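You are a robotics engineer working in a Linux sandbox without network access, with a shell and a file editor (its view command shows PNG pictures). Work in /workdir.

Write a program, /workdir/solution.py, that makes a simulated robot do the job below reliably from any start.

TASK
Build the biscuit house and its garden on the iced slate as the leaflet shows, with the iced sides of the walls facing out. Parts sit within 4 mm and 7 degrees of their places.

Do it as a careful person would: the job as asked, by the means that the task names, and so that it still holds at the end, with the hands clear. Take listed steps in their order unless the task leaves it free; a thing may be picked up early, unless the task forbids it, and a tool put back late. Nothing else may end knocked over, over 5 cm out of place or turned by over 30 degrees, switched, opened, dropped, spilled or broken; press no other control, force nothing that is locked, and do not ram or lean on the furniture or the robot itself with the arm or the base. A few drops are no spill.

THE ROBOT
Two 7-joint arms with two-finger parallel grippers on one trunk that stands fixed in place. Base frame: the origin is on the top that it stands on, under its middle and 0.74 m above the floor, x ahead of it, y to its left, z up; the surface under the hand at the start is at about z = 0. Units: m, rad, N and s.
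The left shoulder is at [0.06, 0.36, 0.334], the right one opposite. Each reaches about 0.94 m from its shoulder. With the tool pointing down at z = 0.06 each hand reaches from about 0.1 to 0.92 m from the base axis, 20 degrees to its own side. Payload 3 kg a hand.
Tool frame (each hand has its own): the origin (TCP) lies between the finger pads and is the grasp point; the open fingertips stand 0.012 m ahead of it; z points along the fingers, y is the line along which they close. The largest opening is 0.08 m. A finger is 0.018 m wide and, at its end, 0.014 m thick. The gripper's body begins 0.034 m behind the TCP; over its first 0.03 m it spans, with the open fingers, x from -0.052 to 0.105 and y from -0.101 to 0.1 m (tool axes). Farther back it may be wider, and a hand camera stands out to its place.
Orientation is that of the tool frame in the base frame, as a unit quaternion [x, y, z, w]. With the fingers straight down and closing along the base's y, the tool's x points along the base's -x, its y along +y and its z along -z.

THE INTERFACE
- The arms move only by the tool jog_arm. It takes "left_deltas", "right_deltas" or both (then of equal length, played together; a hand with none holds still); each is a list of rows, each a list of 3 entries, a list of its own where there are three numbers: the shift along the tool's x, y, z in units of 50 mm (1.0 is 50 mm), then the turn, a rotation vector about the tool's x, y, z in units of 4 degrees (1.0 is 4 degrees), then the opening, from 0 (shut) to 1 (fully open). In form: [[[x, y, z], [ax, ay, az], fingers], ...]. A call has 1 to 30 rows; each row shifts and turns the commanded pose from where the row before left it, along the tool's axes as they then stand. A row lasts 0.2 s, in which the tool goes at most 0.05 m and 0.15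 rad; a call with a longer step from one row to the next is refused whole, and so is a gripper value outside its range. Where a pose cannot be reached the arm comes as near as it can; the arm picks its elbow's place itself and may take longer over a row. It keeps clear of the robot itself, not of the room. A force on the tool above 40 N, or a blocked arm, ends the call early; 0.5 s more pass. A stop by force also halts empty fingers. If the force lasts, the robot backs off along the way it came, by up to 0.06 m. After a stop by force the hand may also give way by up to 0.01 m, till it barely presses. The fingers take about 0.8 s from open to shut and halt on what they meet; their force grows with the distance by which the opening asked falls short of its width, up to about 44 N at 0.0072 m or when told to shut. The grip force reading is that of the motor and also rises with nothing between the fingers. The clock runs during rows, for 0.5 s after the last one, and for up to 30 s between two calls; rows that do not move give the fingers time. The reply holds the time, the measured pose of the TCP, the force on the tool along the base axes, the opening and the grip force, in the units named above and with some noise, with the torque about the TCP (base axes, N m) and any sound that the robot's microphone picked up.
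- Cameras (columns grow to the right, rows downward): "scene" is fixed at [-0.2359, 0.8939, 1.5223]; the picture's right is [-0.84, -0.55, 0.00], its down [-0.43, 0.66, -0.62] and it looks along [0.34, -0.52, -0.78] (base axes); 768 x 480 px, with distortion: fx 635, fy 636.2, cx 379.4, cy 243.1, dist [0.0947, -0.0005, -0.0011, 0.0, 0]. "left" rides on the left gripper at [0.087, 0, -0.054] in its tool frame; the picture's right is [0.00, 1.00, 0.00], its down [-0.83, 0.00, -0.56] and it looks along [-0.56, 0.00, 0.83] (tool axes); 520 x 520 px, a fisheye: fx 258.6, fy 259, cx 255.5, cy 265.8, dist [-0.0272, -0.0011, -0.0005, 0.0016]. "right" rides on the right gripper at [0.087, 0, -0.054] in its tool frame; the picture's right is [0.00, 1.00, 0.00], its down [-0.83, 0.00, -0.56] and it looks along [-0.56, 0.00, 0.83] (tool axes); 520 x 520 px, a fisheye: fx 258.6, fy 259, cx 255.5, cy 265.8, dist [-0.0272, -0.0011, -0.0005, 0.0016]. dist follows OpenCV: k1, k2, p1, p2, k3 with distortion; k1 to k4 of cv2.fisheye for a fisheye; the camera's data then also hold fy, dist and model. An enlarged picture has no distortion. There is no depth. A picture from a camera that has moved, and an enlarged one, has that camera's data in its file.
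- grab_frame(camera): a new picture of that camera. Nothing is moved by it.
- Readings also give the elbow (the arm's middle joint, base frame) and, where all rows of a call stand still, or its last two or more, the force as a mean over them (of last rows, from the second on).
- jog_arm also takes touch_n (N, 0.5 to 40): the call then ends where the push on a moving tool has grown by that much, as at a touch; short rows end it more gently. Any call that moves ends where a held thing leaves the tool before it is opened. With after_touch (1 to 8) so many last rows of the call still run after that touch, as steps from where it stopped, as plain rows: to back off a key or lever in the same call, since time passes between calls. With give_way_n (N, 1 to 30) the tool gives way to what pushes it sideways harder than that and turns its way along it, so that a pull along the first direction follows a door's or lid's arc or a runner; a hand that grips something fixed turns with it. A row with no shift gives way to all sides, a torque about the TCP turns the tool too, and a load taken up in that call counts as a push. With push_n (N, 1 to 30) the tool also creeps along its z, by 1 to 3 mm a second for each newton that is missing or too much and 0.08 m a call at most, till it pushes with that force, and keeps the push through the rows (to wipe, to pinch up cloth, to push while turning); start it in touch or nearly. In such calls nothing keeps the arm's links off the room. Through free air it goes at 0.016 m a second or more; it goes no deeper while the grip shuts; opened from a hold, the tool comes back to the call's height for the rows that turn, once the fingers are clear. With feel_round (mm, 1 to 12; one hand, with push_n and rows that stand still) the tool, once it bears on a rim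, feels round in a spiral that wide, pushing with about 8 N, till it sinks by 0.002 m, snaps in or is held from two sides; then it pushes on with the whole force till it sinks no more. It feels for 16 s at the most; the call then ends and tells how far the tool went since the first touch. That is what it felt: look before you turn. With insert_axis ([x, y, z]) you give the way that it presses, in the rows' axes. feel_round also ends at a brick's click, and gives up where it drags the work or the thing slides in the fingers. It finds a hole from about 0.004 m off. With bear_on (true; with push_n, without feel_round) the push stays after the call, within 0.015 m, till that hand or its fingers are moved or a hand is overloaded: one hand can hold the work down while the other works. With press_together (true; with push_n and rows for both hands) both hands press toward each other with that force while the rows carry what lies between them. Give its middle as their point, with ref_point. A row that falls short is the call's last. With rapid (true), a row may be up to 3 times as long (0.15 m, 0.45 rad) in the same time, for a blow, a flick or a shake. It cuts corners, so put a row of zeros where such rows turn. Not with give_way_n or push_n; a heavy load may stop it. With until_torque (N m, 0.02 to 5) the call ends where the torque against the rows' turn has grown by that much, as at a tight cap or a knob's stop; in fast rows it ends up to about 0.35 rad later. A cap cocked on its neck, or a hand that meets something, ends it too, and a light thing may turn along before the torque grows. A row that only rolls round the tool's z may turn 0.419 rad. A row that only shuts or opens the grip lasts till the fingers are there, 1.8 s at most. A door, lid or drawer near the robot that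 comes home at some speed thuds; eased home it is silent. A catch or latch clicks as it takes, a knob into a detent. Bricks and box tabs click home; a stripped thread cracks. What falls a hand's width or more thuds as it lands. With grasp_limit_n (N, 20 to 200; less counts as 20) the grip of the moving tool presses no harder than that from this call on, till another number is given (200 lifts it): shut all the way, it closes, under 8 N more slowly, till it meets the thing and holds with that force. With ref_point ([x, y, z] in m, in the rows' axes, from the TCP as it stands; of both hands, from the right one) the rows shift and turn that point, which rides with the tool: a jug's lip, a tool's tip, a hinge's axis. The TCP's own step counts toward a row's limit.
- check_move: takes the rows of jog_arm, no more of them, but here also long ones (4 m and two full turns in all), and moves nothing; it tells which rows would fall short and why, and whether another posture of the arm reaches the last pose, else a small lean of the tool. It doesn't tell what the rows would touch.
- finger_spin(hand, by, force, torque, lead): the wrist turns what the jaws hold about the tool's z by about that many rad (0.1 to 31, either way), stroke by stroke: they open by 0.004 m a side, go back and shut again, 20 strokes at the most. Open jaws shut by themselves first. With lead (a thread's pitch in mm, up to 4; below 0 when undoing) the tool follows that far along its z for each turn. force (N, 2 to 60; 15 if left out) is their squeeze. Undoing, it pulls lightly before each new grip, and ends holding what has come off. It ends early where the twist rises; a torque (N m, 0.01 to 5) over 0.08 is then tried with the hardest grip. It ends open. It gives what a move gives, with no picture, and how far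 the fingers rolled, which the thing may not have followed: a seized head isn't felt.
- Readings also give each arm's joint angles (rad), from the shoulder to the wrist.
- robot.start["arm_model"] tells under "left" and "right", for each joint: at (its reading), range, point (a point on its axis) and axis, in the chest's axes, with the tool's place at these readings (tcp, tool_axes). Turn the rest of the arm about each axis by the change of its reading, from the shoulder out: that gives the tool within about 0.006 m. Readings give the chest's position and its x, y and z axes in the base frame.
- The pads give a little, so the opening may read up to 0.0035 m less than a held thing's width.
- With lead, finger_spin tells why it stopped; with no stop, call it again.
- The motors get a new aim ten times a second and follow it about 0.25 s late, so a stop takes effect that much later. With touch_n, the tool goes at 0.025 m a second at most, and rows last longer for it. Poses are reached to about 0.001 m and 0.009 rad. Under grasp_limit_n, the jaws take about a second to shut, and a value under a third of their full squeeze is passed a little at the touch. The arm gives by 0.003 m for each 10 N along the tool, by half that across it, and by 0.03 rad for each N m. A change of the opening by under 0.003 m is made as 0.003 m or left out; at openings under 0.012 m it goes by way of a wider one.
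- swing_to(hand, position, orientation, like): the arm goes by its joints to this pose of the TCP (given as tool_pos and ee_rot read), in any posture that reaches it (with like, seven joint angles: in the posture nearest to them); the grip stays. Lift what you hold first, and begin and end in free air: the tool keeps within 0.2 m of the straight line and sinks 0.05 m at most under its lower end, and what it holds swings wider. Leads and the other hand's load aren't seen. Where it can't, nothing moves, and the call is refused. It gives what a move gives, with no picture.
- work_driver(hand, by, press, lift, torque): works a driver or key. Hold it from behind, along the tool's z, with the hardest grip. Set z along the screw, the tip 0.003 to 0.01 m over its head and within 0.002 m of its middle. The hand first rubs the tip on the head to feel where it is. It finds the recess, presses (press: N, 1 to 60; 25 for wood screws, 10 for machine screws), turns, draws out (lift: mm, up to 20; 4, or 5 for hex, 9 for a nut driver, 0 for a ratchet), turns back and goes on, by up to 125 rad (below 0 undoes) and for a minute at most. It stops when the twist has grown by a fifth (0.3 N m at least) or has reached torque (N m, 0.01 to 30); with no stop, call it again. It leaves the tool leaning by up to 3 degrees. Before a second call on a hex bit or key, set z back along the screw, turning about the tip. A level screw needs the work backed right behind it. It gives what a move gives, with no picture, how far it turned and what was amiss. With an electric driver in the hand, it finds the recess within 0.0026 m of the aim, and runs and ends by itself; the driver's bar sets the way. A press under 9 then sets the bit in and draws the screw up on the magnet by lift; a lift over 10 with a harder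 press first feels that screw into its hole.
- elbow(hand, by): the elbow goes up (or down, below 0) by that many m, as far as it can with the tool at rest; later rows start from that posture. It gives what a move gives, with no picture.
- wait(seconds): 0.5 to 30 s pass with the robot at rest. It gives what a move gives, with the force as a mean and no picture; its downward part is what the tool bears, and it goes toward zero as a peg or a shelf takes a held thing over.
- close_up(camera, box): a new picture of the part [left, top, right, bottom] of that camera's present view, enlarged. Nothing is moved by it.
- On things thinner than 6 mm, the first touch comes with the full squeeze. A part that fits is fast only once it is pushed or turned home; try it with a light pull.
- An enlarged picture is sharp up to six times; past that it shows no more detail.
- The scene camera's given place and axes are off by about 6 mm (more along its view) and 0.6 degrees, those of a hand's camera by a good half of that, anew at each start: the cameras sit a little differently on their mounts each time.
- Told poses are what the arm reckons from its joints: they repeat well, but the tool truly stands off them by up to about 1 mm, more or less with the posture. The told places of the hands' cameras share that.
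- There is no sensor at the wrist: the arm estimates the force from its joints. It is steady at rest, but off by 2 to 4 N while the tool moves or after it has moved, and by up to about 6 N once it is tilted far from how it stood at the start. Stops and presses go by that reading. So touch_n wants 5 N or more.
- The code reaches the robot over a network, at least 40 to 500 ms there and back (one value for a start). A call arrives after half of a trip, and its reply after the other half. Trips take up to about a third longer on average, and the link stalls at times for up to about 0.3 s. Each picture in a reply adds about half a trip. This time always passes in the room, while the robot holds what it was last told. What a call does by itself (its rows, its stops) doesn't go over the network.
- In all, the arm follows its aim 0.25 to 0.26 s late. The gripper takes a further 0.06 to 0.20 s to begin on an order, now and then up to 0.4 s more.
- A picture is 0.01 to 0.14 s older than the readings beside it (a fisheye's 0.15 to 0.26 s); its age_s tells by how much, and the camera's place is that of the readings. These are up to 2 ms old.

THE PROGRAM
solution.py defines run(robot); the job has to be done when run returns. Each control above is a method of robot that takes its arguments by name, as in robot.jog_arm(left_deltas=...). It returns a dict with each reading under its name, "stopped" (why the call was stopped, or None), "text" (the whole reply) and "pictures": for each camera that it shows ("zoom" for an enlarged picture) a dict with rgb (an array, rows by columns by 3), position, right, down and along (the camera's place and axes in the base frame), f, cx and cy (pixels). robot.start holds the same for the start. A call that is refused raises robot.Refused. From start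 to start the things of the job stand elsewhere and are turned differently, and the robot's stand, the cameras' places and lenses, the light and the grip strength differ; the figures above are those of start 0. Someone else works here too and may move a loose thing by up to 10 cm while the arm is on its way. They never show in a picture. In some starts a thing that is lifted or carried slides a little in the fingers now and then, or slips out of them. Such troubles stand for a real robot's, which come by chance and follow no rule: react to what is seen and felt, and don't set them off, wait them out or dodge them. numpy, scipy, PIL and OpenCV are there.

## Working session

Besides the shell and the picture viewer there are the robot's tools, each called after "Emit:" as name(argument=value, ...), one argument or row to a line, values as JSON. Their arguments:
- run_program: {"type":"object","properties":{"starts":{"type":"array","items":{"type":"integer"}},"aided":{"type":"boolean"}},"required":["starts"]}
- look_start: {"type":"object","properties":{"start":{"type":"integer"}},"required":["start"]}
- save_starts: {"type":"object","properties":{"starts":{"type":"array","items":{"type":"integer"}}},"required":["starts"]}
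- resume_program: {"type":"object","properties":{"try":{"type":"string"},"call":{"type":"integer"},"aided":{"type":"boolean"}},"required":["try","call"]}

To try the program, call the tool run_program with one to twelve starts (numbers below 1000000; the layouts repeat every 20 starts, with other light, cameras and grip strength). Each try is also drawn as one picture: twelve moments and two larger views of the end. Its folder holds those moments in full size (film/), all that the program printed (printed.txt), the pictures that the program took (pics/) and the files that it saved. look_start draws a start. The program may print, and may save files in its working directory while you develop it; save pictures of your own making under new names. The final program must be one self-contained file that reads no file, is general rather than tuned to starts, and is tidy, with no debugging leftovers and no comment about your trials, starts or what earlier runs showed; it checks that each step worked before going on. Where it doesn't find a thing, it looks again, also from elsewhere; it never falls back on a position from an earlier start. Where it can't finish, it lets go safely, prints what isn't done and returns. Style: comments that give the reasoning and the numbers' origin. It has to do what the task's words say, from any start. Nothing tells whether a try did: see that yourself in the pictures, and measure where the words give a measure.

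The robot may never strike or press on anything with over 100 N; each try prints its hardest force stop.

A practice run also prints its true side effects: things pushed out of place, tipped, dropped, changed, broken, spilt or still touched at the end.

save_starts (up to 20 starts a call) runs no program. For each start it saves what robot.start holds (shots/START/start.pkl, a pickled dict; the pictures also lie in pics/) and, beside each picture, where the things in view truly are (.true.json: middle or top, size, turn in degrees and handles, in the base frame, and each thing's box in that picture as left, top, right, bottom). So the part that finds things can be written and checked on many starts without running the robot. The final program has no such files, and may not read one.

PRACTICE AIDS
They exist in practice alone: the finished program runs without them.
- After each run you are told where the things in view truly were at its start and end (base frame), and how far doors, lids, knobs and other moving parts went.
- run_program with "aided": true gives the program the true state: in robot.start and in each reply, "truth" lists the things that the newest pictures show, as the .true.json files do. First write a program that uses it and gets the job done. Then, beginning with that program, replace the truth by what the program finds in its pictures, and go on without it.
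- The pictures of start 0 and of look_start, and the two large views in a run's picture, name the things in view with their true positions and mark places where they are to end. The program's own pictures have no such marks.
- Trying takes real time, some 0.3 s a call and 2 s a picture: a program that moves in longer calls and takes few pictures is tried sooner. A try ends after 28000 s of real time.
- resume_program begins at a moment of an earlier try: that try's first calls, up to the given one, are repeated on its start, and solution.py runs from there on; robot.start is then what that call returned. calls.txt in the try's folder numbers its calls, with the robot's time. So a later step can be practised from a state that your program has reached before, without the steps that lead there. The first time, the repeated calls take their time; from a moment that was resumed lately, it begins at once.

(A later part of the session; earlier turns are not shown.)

```bash
cd /workdir; wc -l src/*; cat src/a_head.py src/b_shapes.py
```

```text
   103 src/a_head.py
   332 src/b_shapes.py
   132 src/c_kin.py
   142 src/d_view.py
   155 src/e_arm.py
   212 src/f_slate.py
   345 src/g_parts.py
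   184 src/h_paths.py
   171 src/i_grasps.py
   284 src/j_looking.py
   380 src/k_building.py
  2440 total
"""Builds the biscuit house and its garden on the iced slate, in the leaflet's order.

The hand cameras are first calibrated on the slate. Every part is then found by its colour,
measured by fitting its outline, taken with a grasp that suits both its rack and its place,
measured again in the fingers together with the slate, and lowered under a force guard.
Lengths are in m, angles in rad, poses are 4x4 matrices in the base frame.
"""
import functools
import heapq
import itertools
import math
from math import pi, radians

import cv2
import numpy as np
from numpy.linalg import inv, norm
from scipy.ndimage import maximum_filter1d
from scipy.optimize import least_squares
from scipy.spatial.transform import Rotation

HANDS = ("left", "right")
OTHER = {"left": "right", "right": "left"}
X, Y, Z = np.eye(3)


class Trouble(Exception):
    """A step did not work; the caller looks again and retries, or gives the part up."""


def note(*words):
    pass


keep = show = note


# ---------------------------------------------------------------- poses

def shift(x=0.0, y=0.0, z=0.0):
    T = np.eye(4)
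    T[:3, 3] = x, y, z
    return T


def turn(rotvec):
    T = np.eye(4)
    T[:3, :3] = Rotation.from_rotvec(rotvec).as_matrix()
    return T


def planar(x, y, z, yaw=0.0):
    return shift(x, y, z) @ turn(yaw * Z)


def raised(pose, height):
    return shift(z=height) @ pose


def apply(T, points):
    return np.asarray(points, float) @ T[:3, :3].T + T[:3, 3]


def rotvec_of(T):
    return Rotation.from_matrix(T[:3, :3]).as_rotvec()


def yaw_of(T):
    return math.atan2(T[1, 0], T[0, 0])


def unit(v):
    return v / (norm(v, axis=-1, keepdims=True) + 1e-12)


def level(heading):
    return np.array([math.cos(heading), math.sin(heading), 0.0])


def tool_down(heading, lean=0.0):
    """Fingers down, the camera looking along `heading`; a lean above 0 tips the wrist that way."""
    return turn(heading * Z) @ turn((pi + lean) * Y)


def nudge(six):
    """The pose for a shift (first three numbers) and a rotation vector (last three)."""
    return shift(*six[:3]) @ turn(six[3:])


def blend(A, B, share):
    """The pose that lies so far on the straight way from A to B."""
    T = A @ turn(share * rotvec_of(inv(A) @ B))
    T[:3, 3] += share * (B[:3, 3] - A[:3, 3])
    return T


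def apart(A, B):
    """Distance and angle between two poses."""
    return norm(A[:3, 3] - B[:3, 3]), norm(rotvec_of(inv(A) @ B))


def is_within(errors, limits):
    return all(error < limit for error, limit in zip(errors, limits))


# ---------------------------------------------------------------- solids, for clearance and sight

class Solids:
    """Boxes and upright cylinders: a pose, half sizes and a flag for round ones each."""

    def __init__(self, poses=(), halves=(), rounds=()):
        self.poses = np.reshape(poses, (-1, 4, 4))
        self.halves = np.reshape(halves, (-1, 3))
        self.rounds = np.array(rounds, bool)

    def __add__(self, other):
        return Solids(np.r_[self.poses, other.poses], np.r_[self.halves, other.halves],
                      np.r_[self.rounds, other.rounds])

    def at(self, T):
        return Solids(T @ self.poses, self.halves, self.rounds)

    def grown(self, by):
        return Solids(self.poses, self.halves + by, self.rounds)

    def only(self, keep):
        return Solids(self.poses[keep], self.halves[keep], self.rounds[keep])

    def near(self, point, reach):
        return self.only(self.distances(point[None])[:, 0] < reach)

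    def beyond(self, point, reach):
        return self.only(self.distances(point[None])[:, 0] >= reach)

    def above(self, height):
        """The solids that reach higher than this."""
        return self.only(self.poses[:, 2, 3] + (np.abs(self.poses[:, 2, :3]) * self.halves).sum(1) > height)

    def _local(self, points):
        return (points - self.poses[:, None, :3, 3]) @ self.poses[:, :3, :3]

    def distances(self, points):
        """Signed distance of every point (columns) from every solid (rows)."""
        local = np.abs(self._local(points))
        local[self.rounds, :, 0] = np.hypot(local[self.rounds, :, 0], local[self.rounds, :, 1])
        local[self.rounds, :, 1] = 0
        over = local - self.halves[:, None]
        x, y, z = over[..., 0], over[..., 1], over[..., 2]
        out = np.sqrt(np.maximum(x, 0) ** 2 + np.maximum(y, 0) ** 2 + np.maximum(z, 0) ** 2)
        return out + np.minimum(np.maximum(np.maximum(x, y), z), 0)

    def distance(self, points):
        flat = np.reshape(points, (-1, 3))
        return self.distances(flat).min(0, initial=1.0).reshape(np.shape(points)[:-1])

    def hide(self, eye, points, grow=0.001):
        """Which points are hidden from the eye (slab test; the last 2 mm of a ray don't count)."""
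        start = self._local(eye[None])
        step = self._local(points - 0.002 * unit(points - eye)) - start + 1e-12
        half = self.halves[:, None] + grow
        a, b = (-half - start) / step, (half - start) / step
        enter, leave = np.minimum(a, b).max(2), np.maximum(a, b).min(2)
        return ((enter < leave) & (enter < 1) & (leave > 0)).any(0)

    def skin(self, spacing):
        """Points all over the solids' faces."""
        out = []
        for T, half, is_round in zip(self.poses, self.halves, self.rounds):
            axes = [np.linspace(-1, 1, int(2 * h / spacing) + 2) for h in half]
            grid = np.stack(np.meshgrid(*axes), -1).reshape(-1, 3)
            grid = grid[np.abs(grid).max(1) > 0.999]
            if is_round:
                grid[:, :2] /= np.maximum(norm(grid[:, :2], axis=1, keepdims=True), 1)
            out.append(apply(T, grid * half))
        return np.concatenate(out)


def box(x, y, z, is_round=False):
    """A box from its ranges; a single number r stands for -r to r."""
    spans = np.array([(-s, s) if np.isscalar(s) else sorted(s) for s in (x, y, z)], float)
    return Solids([shift(*spans.mean(1))], [np.diff(spans)[:, 0] / 2], [is_round])


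def post(radius, z):
    return box(radius, radius, z, True)


def union(solids):
    return sum(solids, Solids())


# The hand in its tool frame, measured on one hand with the other's camera. It lies within the
# robot's data (body from 0.034 behind the TCP, x -0.052 to 0.105, y +-0.101).
PALM = box(0.024, 0.101, (-0.034, -0.055)) + box(0.031, 0.102, (-0.055, -0.100))
HAND_BODY = union([
    PALM,
    box((-0.053, -0.024), 0.019, (-0.042, -0.084)),                             # box on its back
    box((0.074, 0.110), 0.016, (-0.046, -0.084)),                               # camera
    box((0.030, 0.075), 0.010, (-0.066, -0.100)),                               # camera stalk
    box(0.046, 0.095, (-0.100, -0.150))])                                       # flange
PAD_MIDDLE, PAD_END = 0.0035, 0.012     # the pads run from -0.005 to 0.012 along the tool
MAX_GAP = 0.08


def fingers(gap):
    """Both fingers: a pad 16 mm thick, then a shank that slants outwards."""
    steps = [(0.009, 0.0, 0.016, (-0.005, PAD_END)), (0.010, 0.008, 0.022, (-0.014, -0.005)),
             (0.011, 0.011, 0.027, (-0.034, -0.014))]
    return union(box(x, (side * (gap / 2 + a), side * (gap / 2 + b)), z)
                 for side in (1, -1) for x, a, b, z in steps)


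@functools.cache
def finger_skin(gap, spacing=0.004):
    return fingers(gap).skin(spacing)


BODY_SKIN = HAND_BODY.skin(0.009)
COARSE_BODY_SKIN = HAND_BODY.skin(0.035)


# ---------------------------------------------------------------- the parts

class Mesh:
    """Lofts (stacks of anticlockwise rings) with points along their edges, to predict outlines."""

    def __init__(self, lofts, spacing=0.002):
        self.faces = []
        for rings in map(np.array, lofts):
            self.faces += [rings[0][::-1], rings[-1]]
            for low, high in zip(rings, rings[1:]):
                self.faces += [np.array([low[i - 1], low[i], high[i], high[i - 1]])
                               for i in range(len(low))]
        edges = {}
        for face in self.faces:
            normal = unit(np.cross(face, np.roll(face, -1, 0)).sum(0))
            for a, b in zip(face, np.roll(face, -1, 0)):
                edges.setdefault(tuple(sorted([tuple(a), tuple(b)])), []).append(normal)
        rows = []
        for (a, b), normals in edges.items():
            a, b = np.array(a), np.array(b)
            n = max(1, round(norm(b - a) / spacing))
            rows += [[a + (b - a) * (i + 0.5) / n, unit(b - a), *normals] for i in range(n)]
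        self.points, self.tangents, self.normals_a, self.normals_b = np.swapaxes(rows, 0, 1)


def lathe(profile, section=(1.0,) * 24):
    """Rings for (radius, height) pairs; `section` scales the radius round the circle."""
    angles = np.arange(len(section)) * 2 * pi / len(section)
    ring = np.c_[np.cos(angles) * section, np.sin(angles) * section, 0 * angles]
    return [r * ring + z * Z for r, z in profile]


def slab(right_half, thickness):
    """An upright biscuit from the right half of its outline (x, z)."""
    outline = list(right_half) + [(-x, z) for x, z in reversed(right_half) if x > 0]
    return [[(x, y, z) for x, z in outline] for y in (thickness / 2, -thickness / 2)]


class Kind:
    """What is known of one sort of part. Its frame has the origin under its middle and z up;
    the icing of a wall or gable is on its -y side.

    grips: (heading, point between the pads, width there, cost). turns: the angles about its z that
    leave it looking the same. leans: those of the tool, in degrees, that suit it. rack: what holds
    it on its board, so high above that as `rest` says; a part without one may lie about anywhere.
    """

    def __init__(self, name, colours, lofts, solids, grips, turns, leans, rack=None, rest=0.0):
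        self.name, self.colours, self.mesh, self.solids = name, colours, Mesh(lofts), solids
        self.grips, self.turns, self.leans = grips, turns, np.radians(leans)
        self.is_loose, self.is_round = rack is None, len(turns) > 6
        self.is_fragile = name in ("wafer roll", "meringue tip")
        self.rack, self.rest = rack or Solids(), rest
        self.skin = solids.skin(0.012)
        self.middle = (self.mesh.points.max(0) + self.mesh.points.min(0)) / 2
        self.radius = norm(self.mesh.points - self.middle, axis=1).max()
        # It is looked for near its top, where neighbours hide least of it.
        self.slice = 0.008 if self.is_loose else 0.8 * self.mesh.points[:, 2].max()


def around(n):
    return np.arange(n) * 2 * pi / n


def grips(headings, height, width, x=0.0, cost=0.0):
    return [(h, np.array([x, 0.0, height]), width, cost + 10 * abs(x)) for h in headings]


def rails(half_length):
    return box(half_length, 0.009, (0, 0.008))


# All sizes below were read off close-ups from several sides, to about 0.3 mm.
ROOF_PITCH = radians(35)
GABLE_OUTLINE = [(0.050, 0), (0.050, 0.036), (0.065, 0.0445), (0.0695, 0.051), (0.0655, 0.0545),
                 (0.0605, 0.048), (0.003, 0.088)]
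GABLE_SOLIDS = union([box(0.050, 0.003, (0, 0.055)), box(0.0695, 0.003, (0.040, 0.0545))] + [
    box((0, side * 0.069), 0.003, (-0.030, 0)).at(shift(z=0.089) @ turn(side * ROOF_PITCH * Y))
    for side in (1, -1)])
FENCE_OUTLINE = [(0.025, 0)] + [(0.025 - 0.00625 * i, 0.032 if i % 2 else 0.027) for i in range(5)]
STAR_SECTION = (1.0, 0.925, 0.832, 0.795, 0.832, 0.925) * 6     # every 10 degrees, a point on +x
STAR_THICKNESS = 0.011
ALONG_X = turn(pi / 2 * Y)
WIDE_LEANS, SMALL_LEANS = range(-30, 60, 10), range(-30, 40, 10)


def gable(name):
    return Kind(name, "biscuit", [slab(GABLE_OUTLINE, 0.006)], GABLE_SOLIDS,
                grips(around(2), 0.078, 0.006), [0.0], SMALL_LEANS, rails(0.03))


def star(name, radius):
    # It is best taken across two valleys, where flat pads centre it; else it may turn in the grip.
    askew = [a for i, a in enumerate(around(24)) if i % 4]
    return Kind(name, "green", [lathe([(radius, 0), (radius, STAR_THICKNESS)], STAR_SECTION)],
                post(0.92 * radius, (0, STAR_THICKNESS)),
                grips(around(6), 0.0105, 1.73 * radius) + grips(askew, 0.0105, 1.97 * radius, cost=2.0),
                around(6), WIDE_LEANS)


DOOR_GABLE, WINDOW_GABLE = gable("door gable"), gable("round window gable")
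WALL = Kind("wall", "biscuit", [slab([(0.046, 0), (0.046, 0.052)], 0.006)], box(0.046, 0.003, (0, 0.052)),
            [g for x in (0, -0.015, 0.015) for g in grips(around(2), 0.046, 0.006, x)], [0.0], SMALL_LEANS,
            rails(0.03))
ROOF = Kind("roof", "chocolate",
            [[[(0.035, -0.065, z), (0.035, 0.065, z), (-0.035, 0.065, z), (-0.035, -0.065, z)]
              for z in (0, 0.006)]],
            box(0.035, 0.065, (0, 0.006)) + post(0.009, (0.006, 0.026)),
            grips(around(8), 0.017, 0.018), around(2), (-30, -15, 0, 15, 30),
            box(0.035, 0.065, (-0.008, 0)), rest=0.008)
# Points and tangents of the four scalloped lines of icing on a roof, which show better than its edges.
ROOF_PIPING = np.swapaxes([[(side * (x + 0.004 * math.sin(a % pi)), 0.02 * a / pi, 0.0065),
                            unit(np.array([side * 0.004 * math.cos(a % pi), 0.02 / pi, 0]))]
                           for side in (1, -1) for x in (0.016, 0.028) for a in np.arange(-23.5, 24) * pi / 8], 0, 1)
ROLL = Kind("wafer roll", "wafer",
            [[apply(shift(z=0.007) @ ALONG_X, r) for r in lathe([(0.007, -0.06), (0.007, 0.06)])]],
            post(0.007, (-0.06, 0.06)).at(shift(z=0.007) @ ALONG_X),
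            [g for x in (0, -0.022, 0.022, -0.055, 0.055) for g in grips(around(2), 0.012, 0.014, x)],
            around(2), WIDE_LEANS,
            union(box(0.004, 0.013, (-0.007, 0.005)).at(shift(x)) for x in (-0.04, 0.04)), rest=0.007)
STICK = Kind("chocolate stick", "chocolate", [lathe([(0.004, 0), (0.004, 0.071), (0.003, 0.072)])],
             post(0.004, (0, 0.072)), grips(around(12), 0.058, 0.008), around(12), SMALL_LEANS,
             post(0.011, (0, 0.015)))
STARS = [star("large star", 0.0285), star("medium star", 0.02375), star("small star", 0.019),
         star("tiny star", 0.01425)]
TIP = Kind("meringue tip", "meringue", [lathe([(0.0104, 0), (0.0104, 0.0165), (0.001, 0.033)])],
           post(0.010, (0, 0.020)) + post(0.006, (0.020, 0.033)),
           # Beside a board's edge the fingers may have to take it higher up, where they hold less of it.
           [g for height, cost in ((0.0105, 0.0), (0.015, 0.7), (0.020, 2.5)) for between in (0, 1)
            for g in grips(around(16) + between * pi / 16, height, 0.020, cost=cost + 0.3 * between)],
           around(16), WIDE_LEANS)
SNOWMAN = Kind("snowman", "sugar red chocolate",
               [lathe([(0.0135, 0), (0.0135, 0.018), (0.011, 0.023), (0.010, 0.026), (0.010, 0.0365),
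                       (0.0078, 0.040), (0.007, 0.0401), (0.006, 0.048)])],
               post(0.0135, (0, 0.024)) + post(0.010, (0.024, 0.040)) + post(0.007, (0.040, 0.048)),
               grips(around(12), 0.035, 0.020), around(12), WIDE_LEANS)
# A fence is taken by its ends, askew where room is short: across its faces the palm would meet the roof.
FENCE = Kind("fence", "wafer", [slab(FENCE_OUTLINE, 0.006)], box(0.025, 0.003, (0, 0.032)),
             [g for a in np.radians([0, -10, 10, -20, 20]) for height in (0.0235, 0.028)
              for g in grips(around(2) + pi / 2 + a, height, 0.050, cost=5 * abs(a) + 100 * (height - 0.0235))],
             around(2), range(-30, 35, 5), rails(0.018))

# The slate's frame: origin under its middle, x along its long side, the fences on its -y side.
SLATE_HALF, SLATE_TOP = (0.130, 0.100), 0.012
ICING_HALF, ICING_TOP = (0.1253, 0.0954), 0.015
SEAT = 0.016        # the floor of the grooves and sockets
HOUSE, FLOOR_HALF, RAIL_TOP = (-0.042, 0.026), (0.0429, 0.0465), 0.025
SOCKET, SOCKET_TOP, SOCKET_BORE = (0.090, 0.030), 0.028, 0.0042
RING, RING_TOP, RING_BORE = (0.085, -0.062), 0.021, 0.0142
FENCE_SLOTS, FENCE_SLOT_HALF, FENCE_RAIL_TOP = [(-0.088, -0.080), (0.004, -0.080)], (0.0253, 0.0032), 0.023
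SLATE_SOLIDS = union([box(*SLATE_HALF, (0, ICING_TOP)),
                      box(0.056, 0.059, (ICING_TOP, RAIL_TOP)).at(shift(*HOUSE)),
                      post(0.011, (ICING_TOP, SOCKET_TOP)).at(shift(*SOCKET)),
                      post(0.019, (ICING_TOP, RING_TOP)).at(shift(*RING))]
                     + [box(0.031, 0.009, (ICING_TOP, FENCE_RAIL_TOP)).at(shift(*s)) for s in FENCE_SLOTS])
BOARD_HALF, BOARD_TOP = (0.140, 0.130), 0.010


HOVER = 0.012       # a held part is measured so far above the mouth of its place
STICK_TOP = SEAT + 0.072


class Place:
    """Where a part belongs on the slate, and its way there: it is measured at the first pose,
    lined up 3 mm over the mouth, which lies `depth` above its seat, and let go `drop` above that."""

    def __init__(self, kind, pose, depth, drop=0.0):
        self.kind, self.pose = kind, pose
        self.part, self.is_done = None, False       # what sits there, and whether it sits well enough
        self.way = [raised(pose, height) for height in (depth + HOVER, depth + 0.003, drop)]
        self.is_slot = abs(pose[2, 3] - SEAT) < 1e-6
        self.is_in_tree = math.dist(pose[:2, 3], SOCKET) < 1e-6
        self.failures = []      # the arms and grasps with which it could not be filled
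        self.mendings = self.drags = 0


def wall_place(house, side):
    # A wall has only 0.5 mm of play between the gables, whose edges are 60 mm high there. So it
    # goes down between them askew, which leaves 3 mm, and is straightened over its groove.
    place = Place(WALL, house @ planar(side * 0.0466, 0, 0, side * pi / 2), RAIL_TOP - SEAT)
    askew = house @ planar(side * 0.028, 0, 0, side * pi / 2 + radians(23))
    place.way[:1] = [raised(askew, 0.095), raised(askew, 0.020)]
    return place


def roof_place(house, side):
    # A roof's lower edge rests in the corner of the gables' hooks, which are 8 mm high. It comes
    # down 3 mm uphill of them, and is let go 1 mm from them and 1 mm above the gables.
    slope = house @ shift(side * 0.0605, 0, 0.048) @ turn(side * ROOF_PITCH * Y)
    place = Place(ROOF, slope @ shift(-side * 0.035), 0)
    place.way = [place.pose @ shift(-side * uphill, 0, above)
                 for uphill, above in ((0.003, 0.018), (0.003, 0.004), (0.001, 0.001))]
    return place


def tree_place(kind, tier):
    # The palm, 48 mm above a held star's underside, must stay 4 mm over the stick's top:
    # the lowest stars slide down the rest by themselves.
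    seat = SOCKET_TOP + tier * STAR_THICKNESS
    return Place(kind, shift(*SOCKET, seat), STICK_TOP - seat, max(0.0007, STICK_TOP - 0.044 - seat))


def leaflet():
    """The places in the order of the leaflet's steps 2 to 10 (step 1 is the slate itself)."""
    house, groove = shift(*HOUSE, SEAT), RAIL_TOP - SEAT
    return [[Place(WINDOW_GABLE, house @ planar(0, 0.0501, 0, pi), groove),
             Place(DOOR_GABLE, house @ planar(0, -0.0501, 0), groove)],
            [wall_place(house, side) for side in (1, -1)],
            [roof_place(house, side) for side in (1, -1)],
            # The roll lies in the notch between the roofs; the fingertips must stay above them.
            [Place(ROLL, house @ planar(0, 0, 0.0888, pi / 2), 0.005, 0.0025)],
            [Place(STICK, shift(*SOCKET, SEAT), SOCKET_TOP - SEAT)],
            *([tree_place(kind, tier)] for tier, kind in enumerate(STARS + [TIP])),
            [Place(FENCE, shift(*slot, SEAT), FENCE_RAIL_TOP - SEAT) for slot in FENCE_SLOTS]
            + [Place(SNOWMAN, shift(*RING, SEAT), RING_TOP - SEAT)]]
```

```bash
cd /workdir; cat src/e_arm.py src/d_view.py
```

```text
# ---------------------------------------------------------------- the robot's controls

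ROW_SHIFT, ROW_TURN = 0.05, radians(4)      # the units of jog_arm's rows
FAST, SLOW, CREEP = 0.03, 0.004, 0.001      # m per row of 0.2 s
GUARD = 7.0         # N; the force reading wanders by up to 4 N while the arm moves
GRIP_FORCE = 20     # N; the lowest limit there is, as everything here is food
NO_LIMIT = 200      # only without a limit do the jaws go straight to the opening asked
PINCH_FORCE = 1.2   # N; enough for a fragile part of a few grams, while soft food dents from 7 N on
# By how much the opening falls short of a fragile part's width. Jaws and pads press with 2 to 3.5 N
# for each mm, and meet an opening to 0.6 mm. The last two steps are for a part that is thinner than it should be.
PINCH_STEPS = 0.0008, 0.0010, 0.0012, 0.0014, 0.0016, 0.0024, 0.0034


class Arm:
    """One arm's state and its moves. Moves are made relative to the measured pose, which takes
    out the offset of about 1 mm between the commanded pose and the reached one."""

    def __init__(self, hand, robot, arms):
        self.hand, self.robot, self.arms = hand, robot, arms
        self.kinematics = Kinematics(hand, robot.start)
        self.side = np.sign(self.kinematics.shoulder[1])
        self.read(robot.start)
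        self.eye = Eye(robot.start["pictures"][hand], self.pose)
        self.opening = min(self.gap, MAX_GAP)
        self.load = None        # the part in the fingers
        self.grasp = None       # the tool's pose in that part's frame
        self.held_gap = None    # what the fingers read when they took it

    @property
    def other(self):
        return self.arms[OTHER[self.hand]]

    def read(self, reply):
        if self.hand + "_tool_pos" in reply:
            self.pose = shift(*reply[self.hand + "_tool_pos"])
            self.pose[:3, :3] = Rotation.from_quat(reply[self.hand + "_ee_rot"]).as_matrix()
            self.joints = np.array(reply[self.hand + "_joint angles"], float)
            self.gap = float(reply[self.hand + "_finger_gap"])
            self.squeeze = float(reply[self.hand + "_finger_force"])

    def call(self, control, **arguments):
        reply = getattr(self.robot, control)(**arguments)
        for arm in self.arms.values():
            arm.read(reply)
        for arm in self.arms.values():
            # A star that turns between the pads gets thinner, but not by half.
            if arm.load and (arm.gap < 0.5 * arm.held_gap or "left the tool" in (reply.get("stopped") or "")):
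                arm.lose()
        return reply

    def lose(self):
        name, self.load = self.load.kind.name, None
        raise Trouble("the %s slipped out of the fingers" % name)

    def bodies(self, joints=None):
        """Hand and links as solids; a link's sphere becomes a cube a little smaller than it."""
        tools, spheres = self.kinematics.forward(self.joints if joints is None else joints)
        links = Solids([shift(*c) for c in spheres[0]], np.outer(0.9 * RADII, np.ones(3)), 0 * RADII)
        return (HAND_BODY + fingers(self.gap)).at(tools[0]) + links

    def rows(self, poses, pace):
        """Rows along straight pieces through these poses; a turn counts with a lever of 0.1 m."""
        rows, last = [], self.pose
        for start, end in zip([self.pose] + poses, poses):
            length, angle = apart(start, end)
            count = math.ceil(max(length / pace, angle / min(10 * pace, 0.14), 1e-6))
            for i in range(1, count + 1):
                pose = blend(start, end, i / count)
                step, last = inv(last) @ pose, pose
                rows.append([(step[:3, 3] / ROW_SHIFT).tolist(), (rotvec_of(step) / ROW_TURN).tolist(),
                             self.opening / MAX_GAP])
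        return rows

    def move(self, *poses, pace=FAST, guard=None):
        """Goes through the poses; tells whether it got to the last one without being stopped."""
        rows = self.rows(list(poses), pace)
        options = {"touch_n": guard} if guard else {}
        for first in range(0, len(rows), 30):
            reply = self.call("jog_arm", **{self.hand + "_deltas": rows[first:first + 30]}, **options)
            if reply["stopped"]:
                note("stopped", self.hand, reply["stopped"], np.round(self.pose[:3, 3] - poses[-1][:3, 3], 4))
                if "on something" in reply["stopped"]:
                    raise Trouble("the %s arm leant on something" % self.hand)
                return False
        length, angle = apart(self.pose, poses[-1])
        return length < 0.006 and angle < radians(3)

    def settle(self, pose, within=0.0004):
        """Removes what is left of the error. The joints stick and slip by about 0.3 mm, so a whole
        correction would overshoot."""
        for _ in range(3):
            if is_within(apart(self.pose, pose), (within, radians(0.35))):
                break
            self.move(blend(self.pose, pose, 0.7), pace=SLOW)

    def feel_in(self):
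        """Presses a jammed part down in a spiral of 2 mm, until it finds its slot and is home."""
        still = [[0, 0, 0], [0, 0, 0], self.opening / MAX_GAP]
        reply = self.call("jog_arm", **{self.hand + "_deltas": [still] * 2}, push_n=6, feel_round=2,
                          insert_axis=(-self.pose[2, :3]).tolist())
        note("  felt", reply["text"].splitlines()[-2:])

    def swing(self, joints):
        """Goes to a posture by the joints; gives False if the robot finds no way there."""
        pose, before = self.kinematics.forward(joints)[0][0], self.joints
        try:
            reply = self.call("swing_to", hand=self.hand, position=pose[:3, 3].tolist(), like=joints.tolist(),
                              orientation=Rotation.from_matrix(pose[:3, :3]).as_quat().tolist())
        except self.robot.Refused as refusal:
            note("refused", refusal, self.hand, self.joints, joints, self.other.joints)
            return False
        if reply["stopped"]:
            back = np.clip(before - self.joints, -0.08, 0.08)
            self.move(self.kinematics.forward(self.joints + back)[0][0])
            raise Trouble("the %s arm was stopped on its way" % self.hand)
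        return True

    def rest(self):
        """Arm and fingers still creep by up to 1 mm for half a second after a move."""
        self.call("wait", seconds=0.5)

    def set_fingers(self, opening):
        self.opening = float(np.clip(opening, 0, MAX_GAP))
        still = [[0, 0, 0], [0, 0, 0], self.opening / MAX_GAP]
        self.call("jog_arm", **{self.hand + "_deltas": [still] * 4}, grasp_limit_n=NO_LIMIT if opening else GRIP_FORCE)

    def pinch(self, width):
        """Takes a part that 20 N would crush, asking a little more each time until the pads bear on it.
        The jaws make no steps under 3 mm, so each try starts from the open hand."""
        wide = self.opening
        for short in PINCH_STEPS:
            self.set_fingers(wide)
            self.set_fingers(width - short)
            first = self.squeeze
            self.rest()
            note("  pinch", short, self.gap, first, self.squeeze)
            if self.squeeze > PINCH_FORCE:
                break

    def open_wide(self):
        """Takes the fingers out of the middle of the camera's picture."""
        if self.opening < MAX_GAP:
            self.set_fingers(MAX_GAP)

    def snap(self, points=None):
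        """A picture, enlarged to these points unless they fill most of the fisheye anyway."""
        box = None if points is None else self.eye.box_round(points, self.pose)
        if box is None or box[2] - box[0] > 360:
            picture = self.call("grab_frame", camera=self.hand)["pictures"][self.hand]
        else:
            picture = self.call("close_up", camera=self.hand, box=box)["pictures"]["zoom"]
        own_hand = (PALM + fingers(self.gap)).at(self.pose)
        return View(picture, self.eye, own_hand + self.bodies().beyond(self.pose[:3, 3], 0.25) + MAST
                    + self.other.bodies())

# ---------------------------------------------------------------- pictures

IMAGE_CIRCLE = 270      # px; the fisheye's picture is black beyond about 285
FISHEYE_OFFSET = (-0.4, -0.13)      # px; by this much it differs from its own enlargements

# Colours with the icing taken as white: log(R/G), log(G/B) and log(G), then the spread of each.
# They were measured on the parts and the bench under several lights, and hardly differ between those.
COLOURS = {"biscuit": ((0.44, 0.49, -0.8), (0.06, 0.08, 0.5)),
           "wafer": ((0.22, 0.47, -0.4), (0.05, 0.05, 0.4)),
           "chocolate": ((0.28, 0.14, -1.4), (0.085, 0.095, 0.35)),
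           "green": ((-0.22, 0.67, -0.7), (0.08, 0.16, 0.6)),
           "meringue": ((0.08, 0.53, -0.4), (0.04, 0.09, 0.5)),
           "sugar": ((0.02, 0.04, -0.3), (0.07, 0.06, 0.45)),
           "red": ((1.0, -0.02, -1.2), (0.3, 0.12, 0.6)),
           "board": ((0.155, 0.28, -0.5), (0.035, 0.04, 0.5)),
           "table": ((0.24, 0.33, -0.6), (0.035, 0.045, 0.5))}


class Lens:
    """A hand camera's projection: the fisheye, or the plain pinhole of an enlarged picture."""

    def __init__(self, picture):
        self.focal = np.array([picture["f"], picture.get("fy", picture["f"])])
        self.centre = np.array([picture["cx"], picture["cy"]])
        self.size = np.array(picture["rgb"].shape[1::-1])
        self.bend = None
        if picture.get("model") == "fisheye":
            self.bend = np.r_[picture["dist"][::-1], 1]
            self.centre += FISHEYE_OFFSET

    def project(self, local):
        if self.bend is None:
            return self.centre + self.focal * local[..., :2] / np.maximum(local[..., 2:], 1e-3)
        side = norm(local[..., :2], axis=-1, keepdims=True) + 1e-12
        angle = np.arctan2(side, local[..., 2:])
        return self.centre + self.focal * local[..., :2] * angle * np.polyval(self.bend, angle ** 2) / side

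    def rays(self, pixels):
        flat = (pixels - self.centre) / self.focal
        if self.bend is None:
            return unit(np.concatenate([flat, np.ones_like(flat[..., :1])], -1))
        angle = bent = norm(flat, axis=-1, keepdims=True)
        for _ in range(5):
            angle = bent / np.polyval(self.bend, angle ** 2)
        return np.concatenate([unit(flat) * np.sin(angle), np.cos(angle)], -1)

    def covers(self, pixels, margin=2):
        inside = ((pixels > margin) & (pixels < self.size - 1 - margin)).all(-1)
        return inside if self.bend is None else inside & (norm(pixels - self.centre, axis=-1) < IMAGE_CIRCLE)


def camera_pose(picture):
    T = shift(*picture["position"])
    T[:3, :3] = Rotation.from_matrix(np.c_[picture["right"], picture["down"], picture["along"]]).as_matrix()
    return T


def sample(image, pixels):
    """The image at these pixels, interpolated. (OpenCV takes 32767 points a row at most.)"""
    flat = np.float32(pixels).reshape(-1, 2)
    rows = np.resize(flat, (len(flat) // 4096 + 1, 4096, 2))
    values = cv2.remap(image, rows, None, cv2.INTER_LINEAR, borderMode=cv2.BORDER_REPLICATE)
    return values.reshape(-1, *image.shape[2:])[:len(flat)].reshape(pixels.shape[:-1] + image.shape[2:])


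class View:
    """A picture with its camera, and the robot's own bodies as they stood when it was taken."""

    def __init__(self, picture, eye, robot_bodies):
        self.rgb, self.lens, self.eye, self.robot_bodies = picture["rgb"], Lens(picture), eye, robot_bodies
        self.told = camera_pose(picture)
        self.tool = self.told @ inv(eye.mount)

    @property
    def camera(self):
        return self.told @ self.eye.correction

    @property
    def position(self):
        return self.camera[:3, 3]

    def open_pixels(self):
        """1 where the picture shows the room, 0 where the robot is in the way."""
        coarse = np.stack(np.meshgrid(*(np.arange(2.5, n, 6) for n in self.lens.size)), -1)
        rays = self.lens.rays(coarse.reshape(-1, 2)) @ self.camera[:3, :3].T
        ends = self.position + rays * np.minimum(1, self.position[2] / np.maximum(-rays[:, 2:], 1e-3))
        hidden = self.robot_bodies.hide(self.position, ends, 0.002).reshape(coarse.shape[:2])
        return np.float32(np.kron(~hidden, np.ones((6, 6))))

    def colour_odds(self):
        """For each colour, how likely each pixel is to be of it rather than of any other."""
        smooth = cv2.GaussianBlur(np.float32(self.rgb), (0, 0), 0.7)
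        r, g, b = cv2.split(np.log((smooth + 2) / self.eye.white))
        tints = cv2.merge([r - g, g - b, g])
        burnt = smooth[..., [0, 1, 1]] > 249       # there the true numbers may be any amount higher
        density = {}
        for name, (mean, spread) in COLOURS.items():
            off = (tints - np.float32(mean)) / np.float32(spread)
            off[burnt & (off < 0)] *= 0.3
            density[name] = np.exp(-0.5 * np.einsum("ijk,ijk->ij", off, off)) / np.float32(np.prod(spread))
        total = sum(density.values()) + 15      # the rest: a colour that is none of these
        yellow = density["wafer"] + density["meringue"]
        for name in ("wafer", "meringue"):      # only their red tells these two apart
            density[name] = np.where(burnt[..., 0], yellow, density[name])
        return {name: np.uint8(255 * d / total) for name, d in density.items()}

    def likeness(self, colours):
        return sum(np.float32(self.colour_odds[name]) for name in colours.split()) / 255

    def project(self, points):
        camera = self.camera
        return self.lens.project((points - camera[:3, 3]) @ camera[:3, :3])

    def is_open(self, pixels):
        return self.lens.covers(pixels) & (sample(self.open_pixels, pixels) > 0.5)

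    def pixel_size(self, point):
        """What one pixel measures at that point."""
        return norm(point - self.position) / self.lens.focal[0]

    def sees(self, points, solids=Solids()):
        return self.lens.covers(self.project(points)) & ~(self.robot_bodies + solids).hide(self.position, points)


class Eye:
    """A hand camera: where it is said to sit on the tool, and what calibration adds to that."""

    def __init__(self, picture, tool):
        self.lens, self.mount = Lens(picture), inv(tool) @ camera_pose(picture)
        self.correction = np.eye(4)
        self.white = np.ones(3, np.float32)

    def box_round(self, points, tool):
        """The square of the fisheye's picture that holds these points; 90 px is the sharpest."""
        pixels = self.lens.project(apply(inv(tool @ self.mount @ self.correction), points))
        low, high = pixels.min(0), pixels.max(0)
        half = np.clip((high - low).max() / 2 + 4, 45, self.lens.size.min() / 2)
        middle = np.clip((low + high) / 2, half, self.lens.size - half)
        return [int(v) for v in np.r_[middle - half, middle + half]]
```

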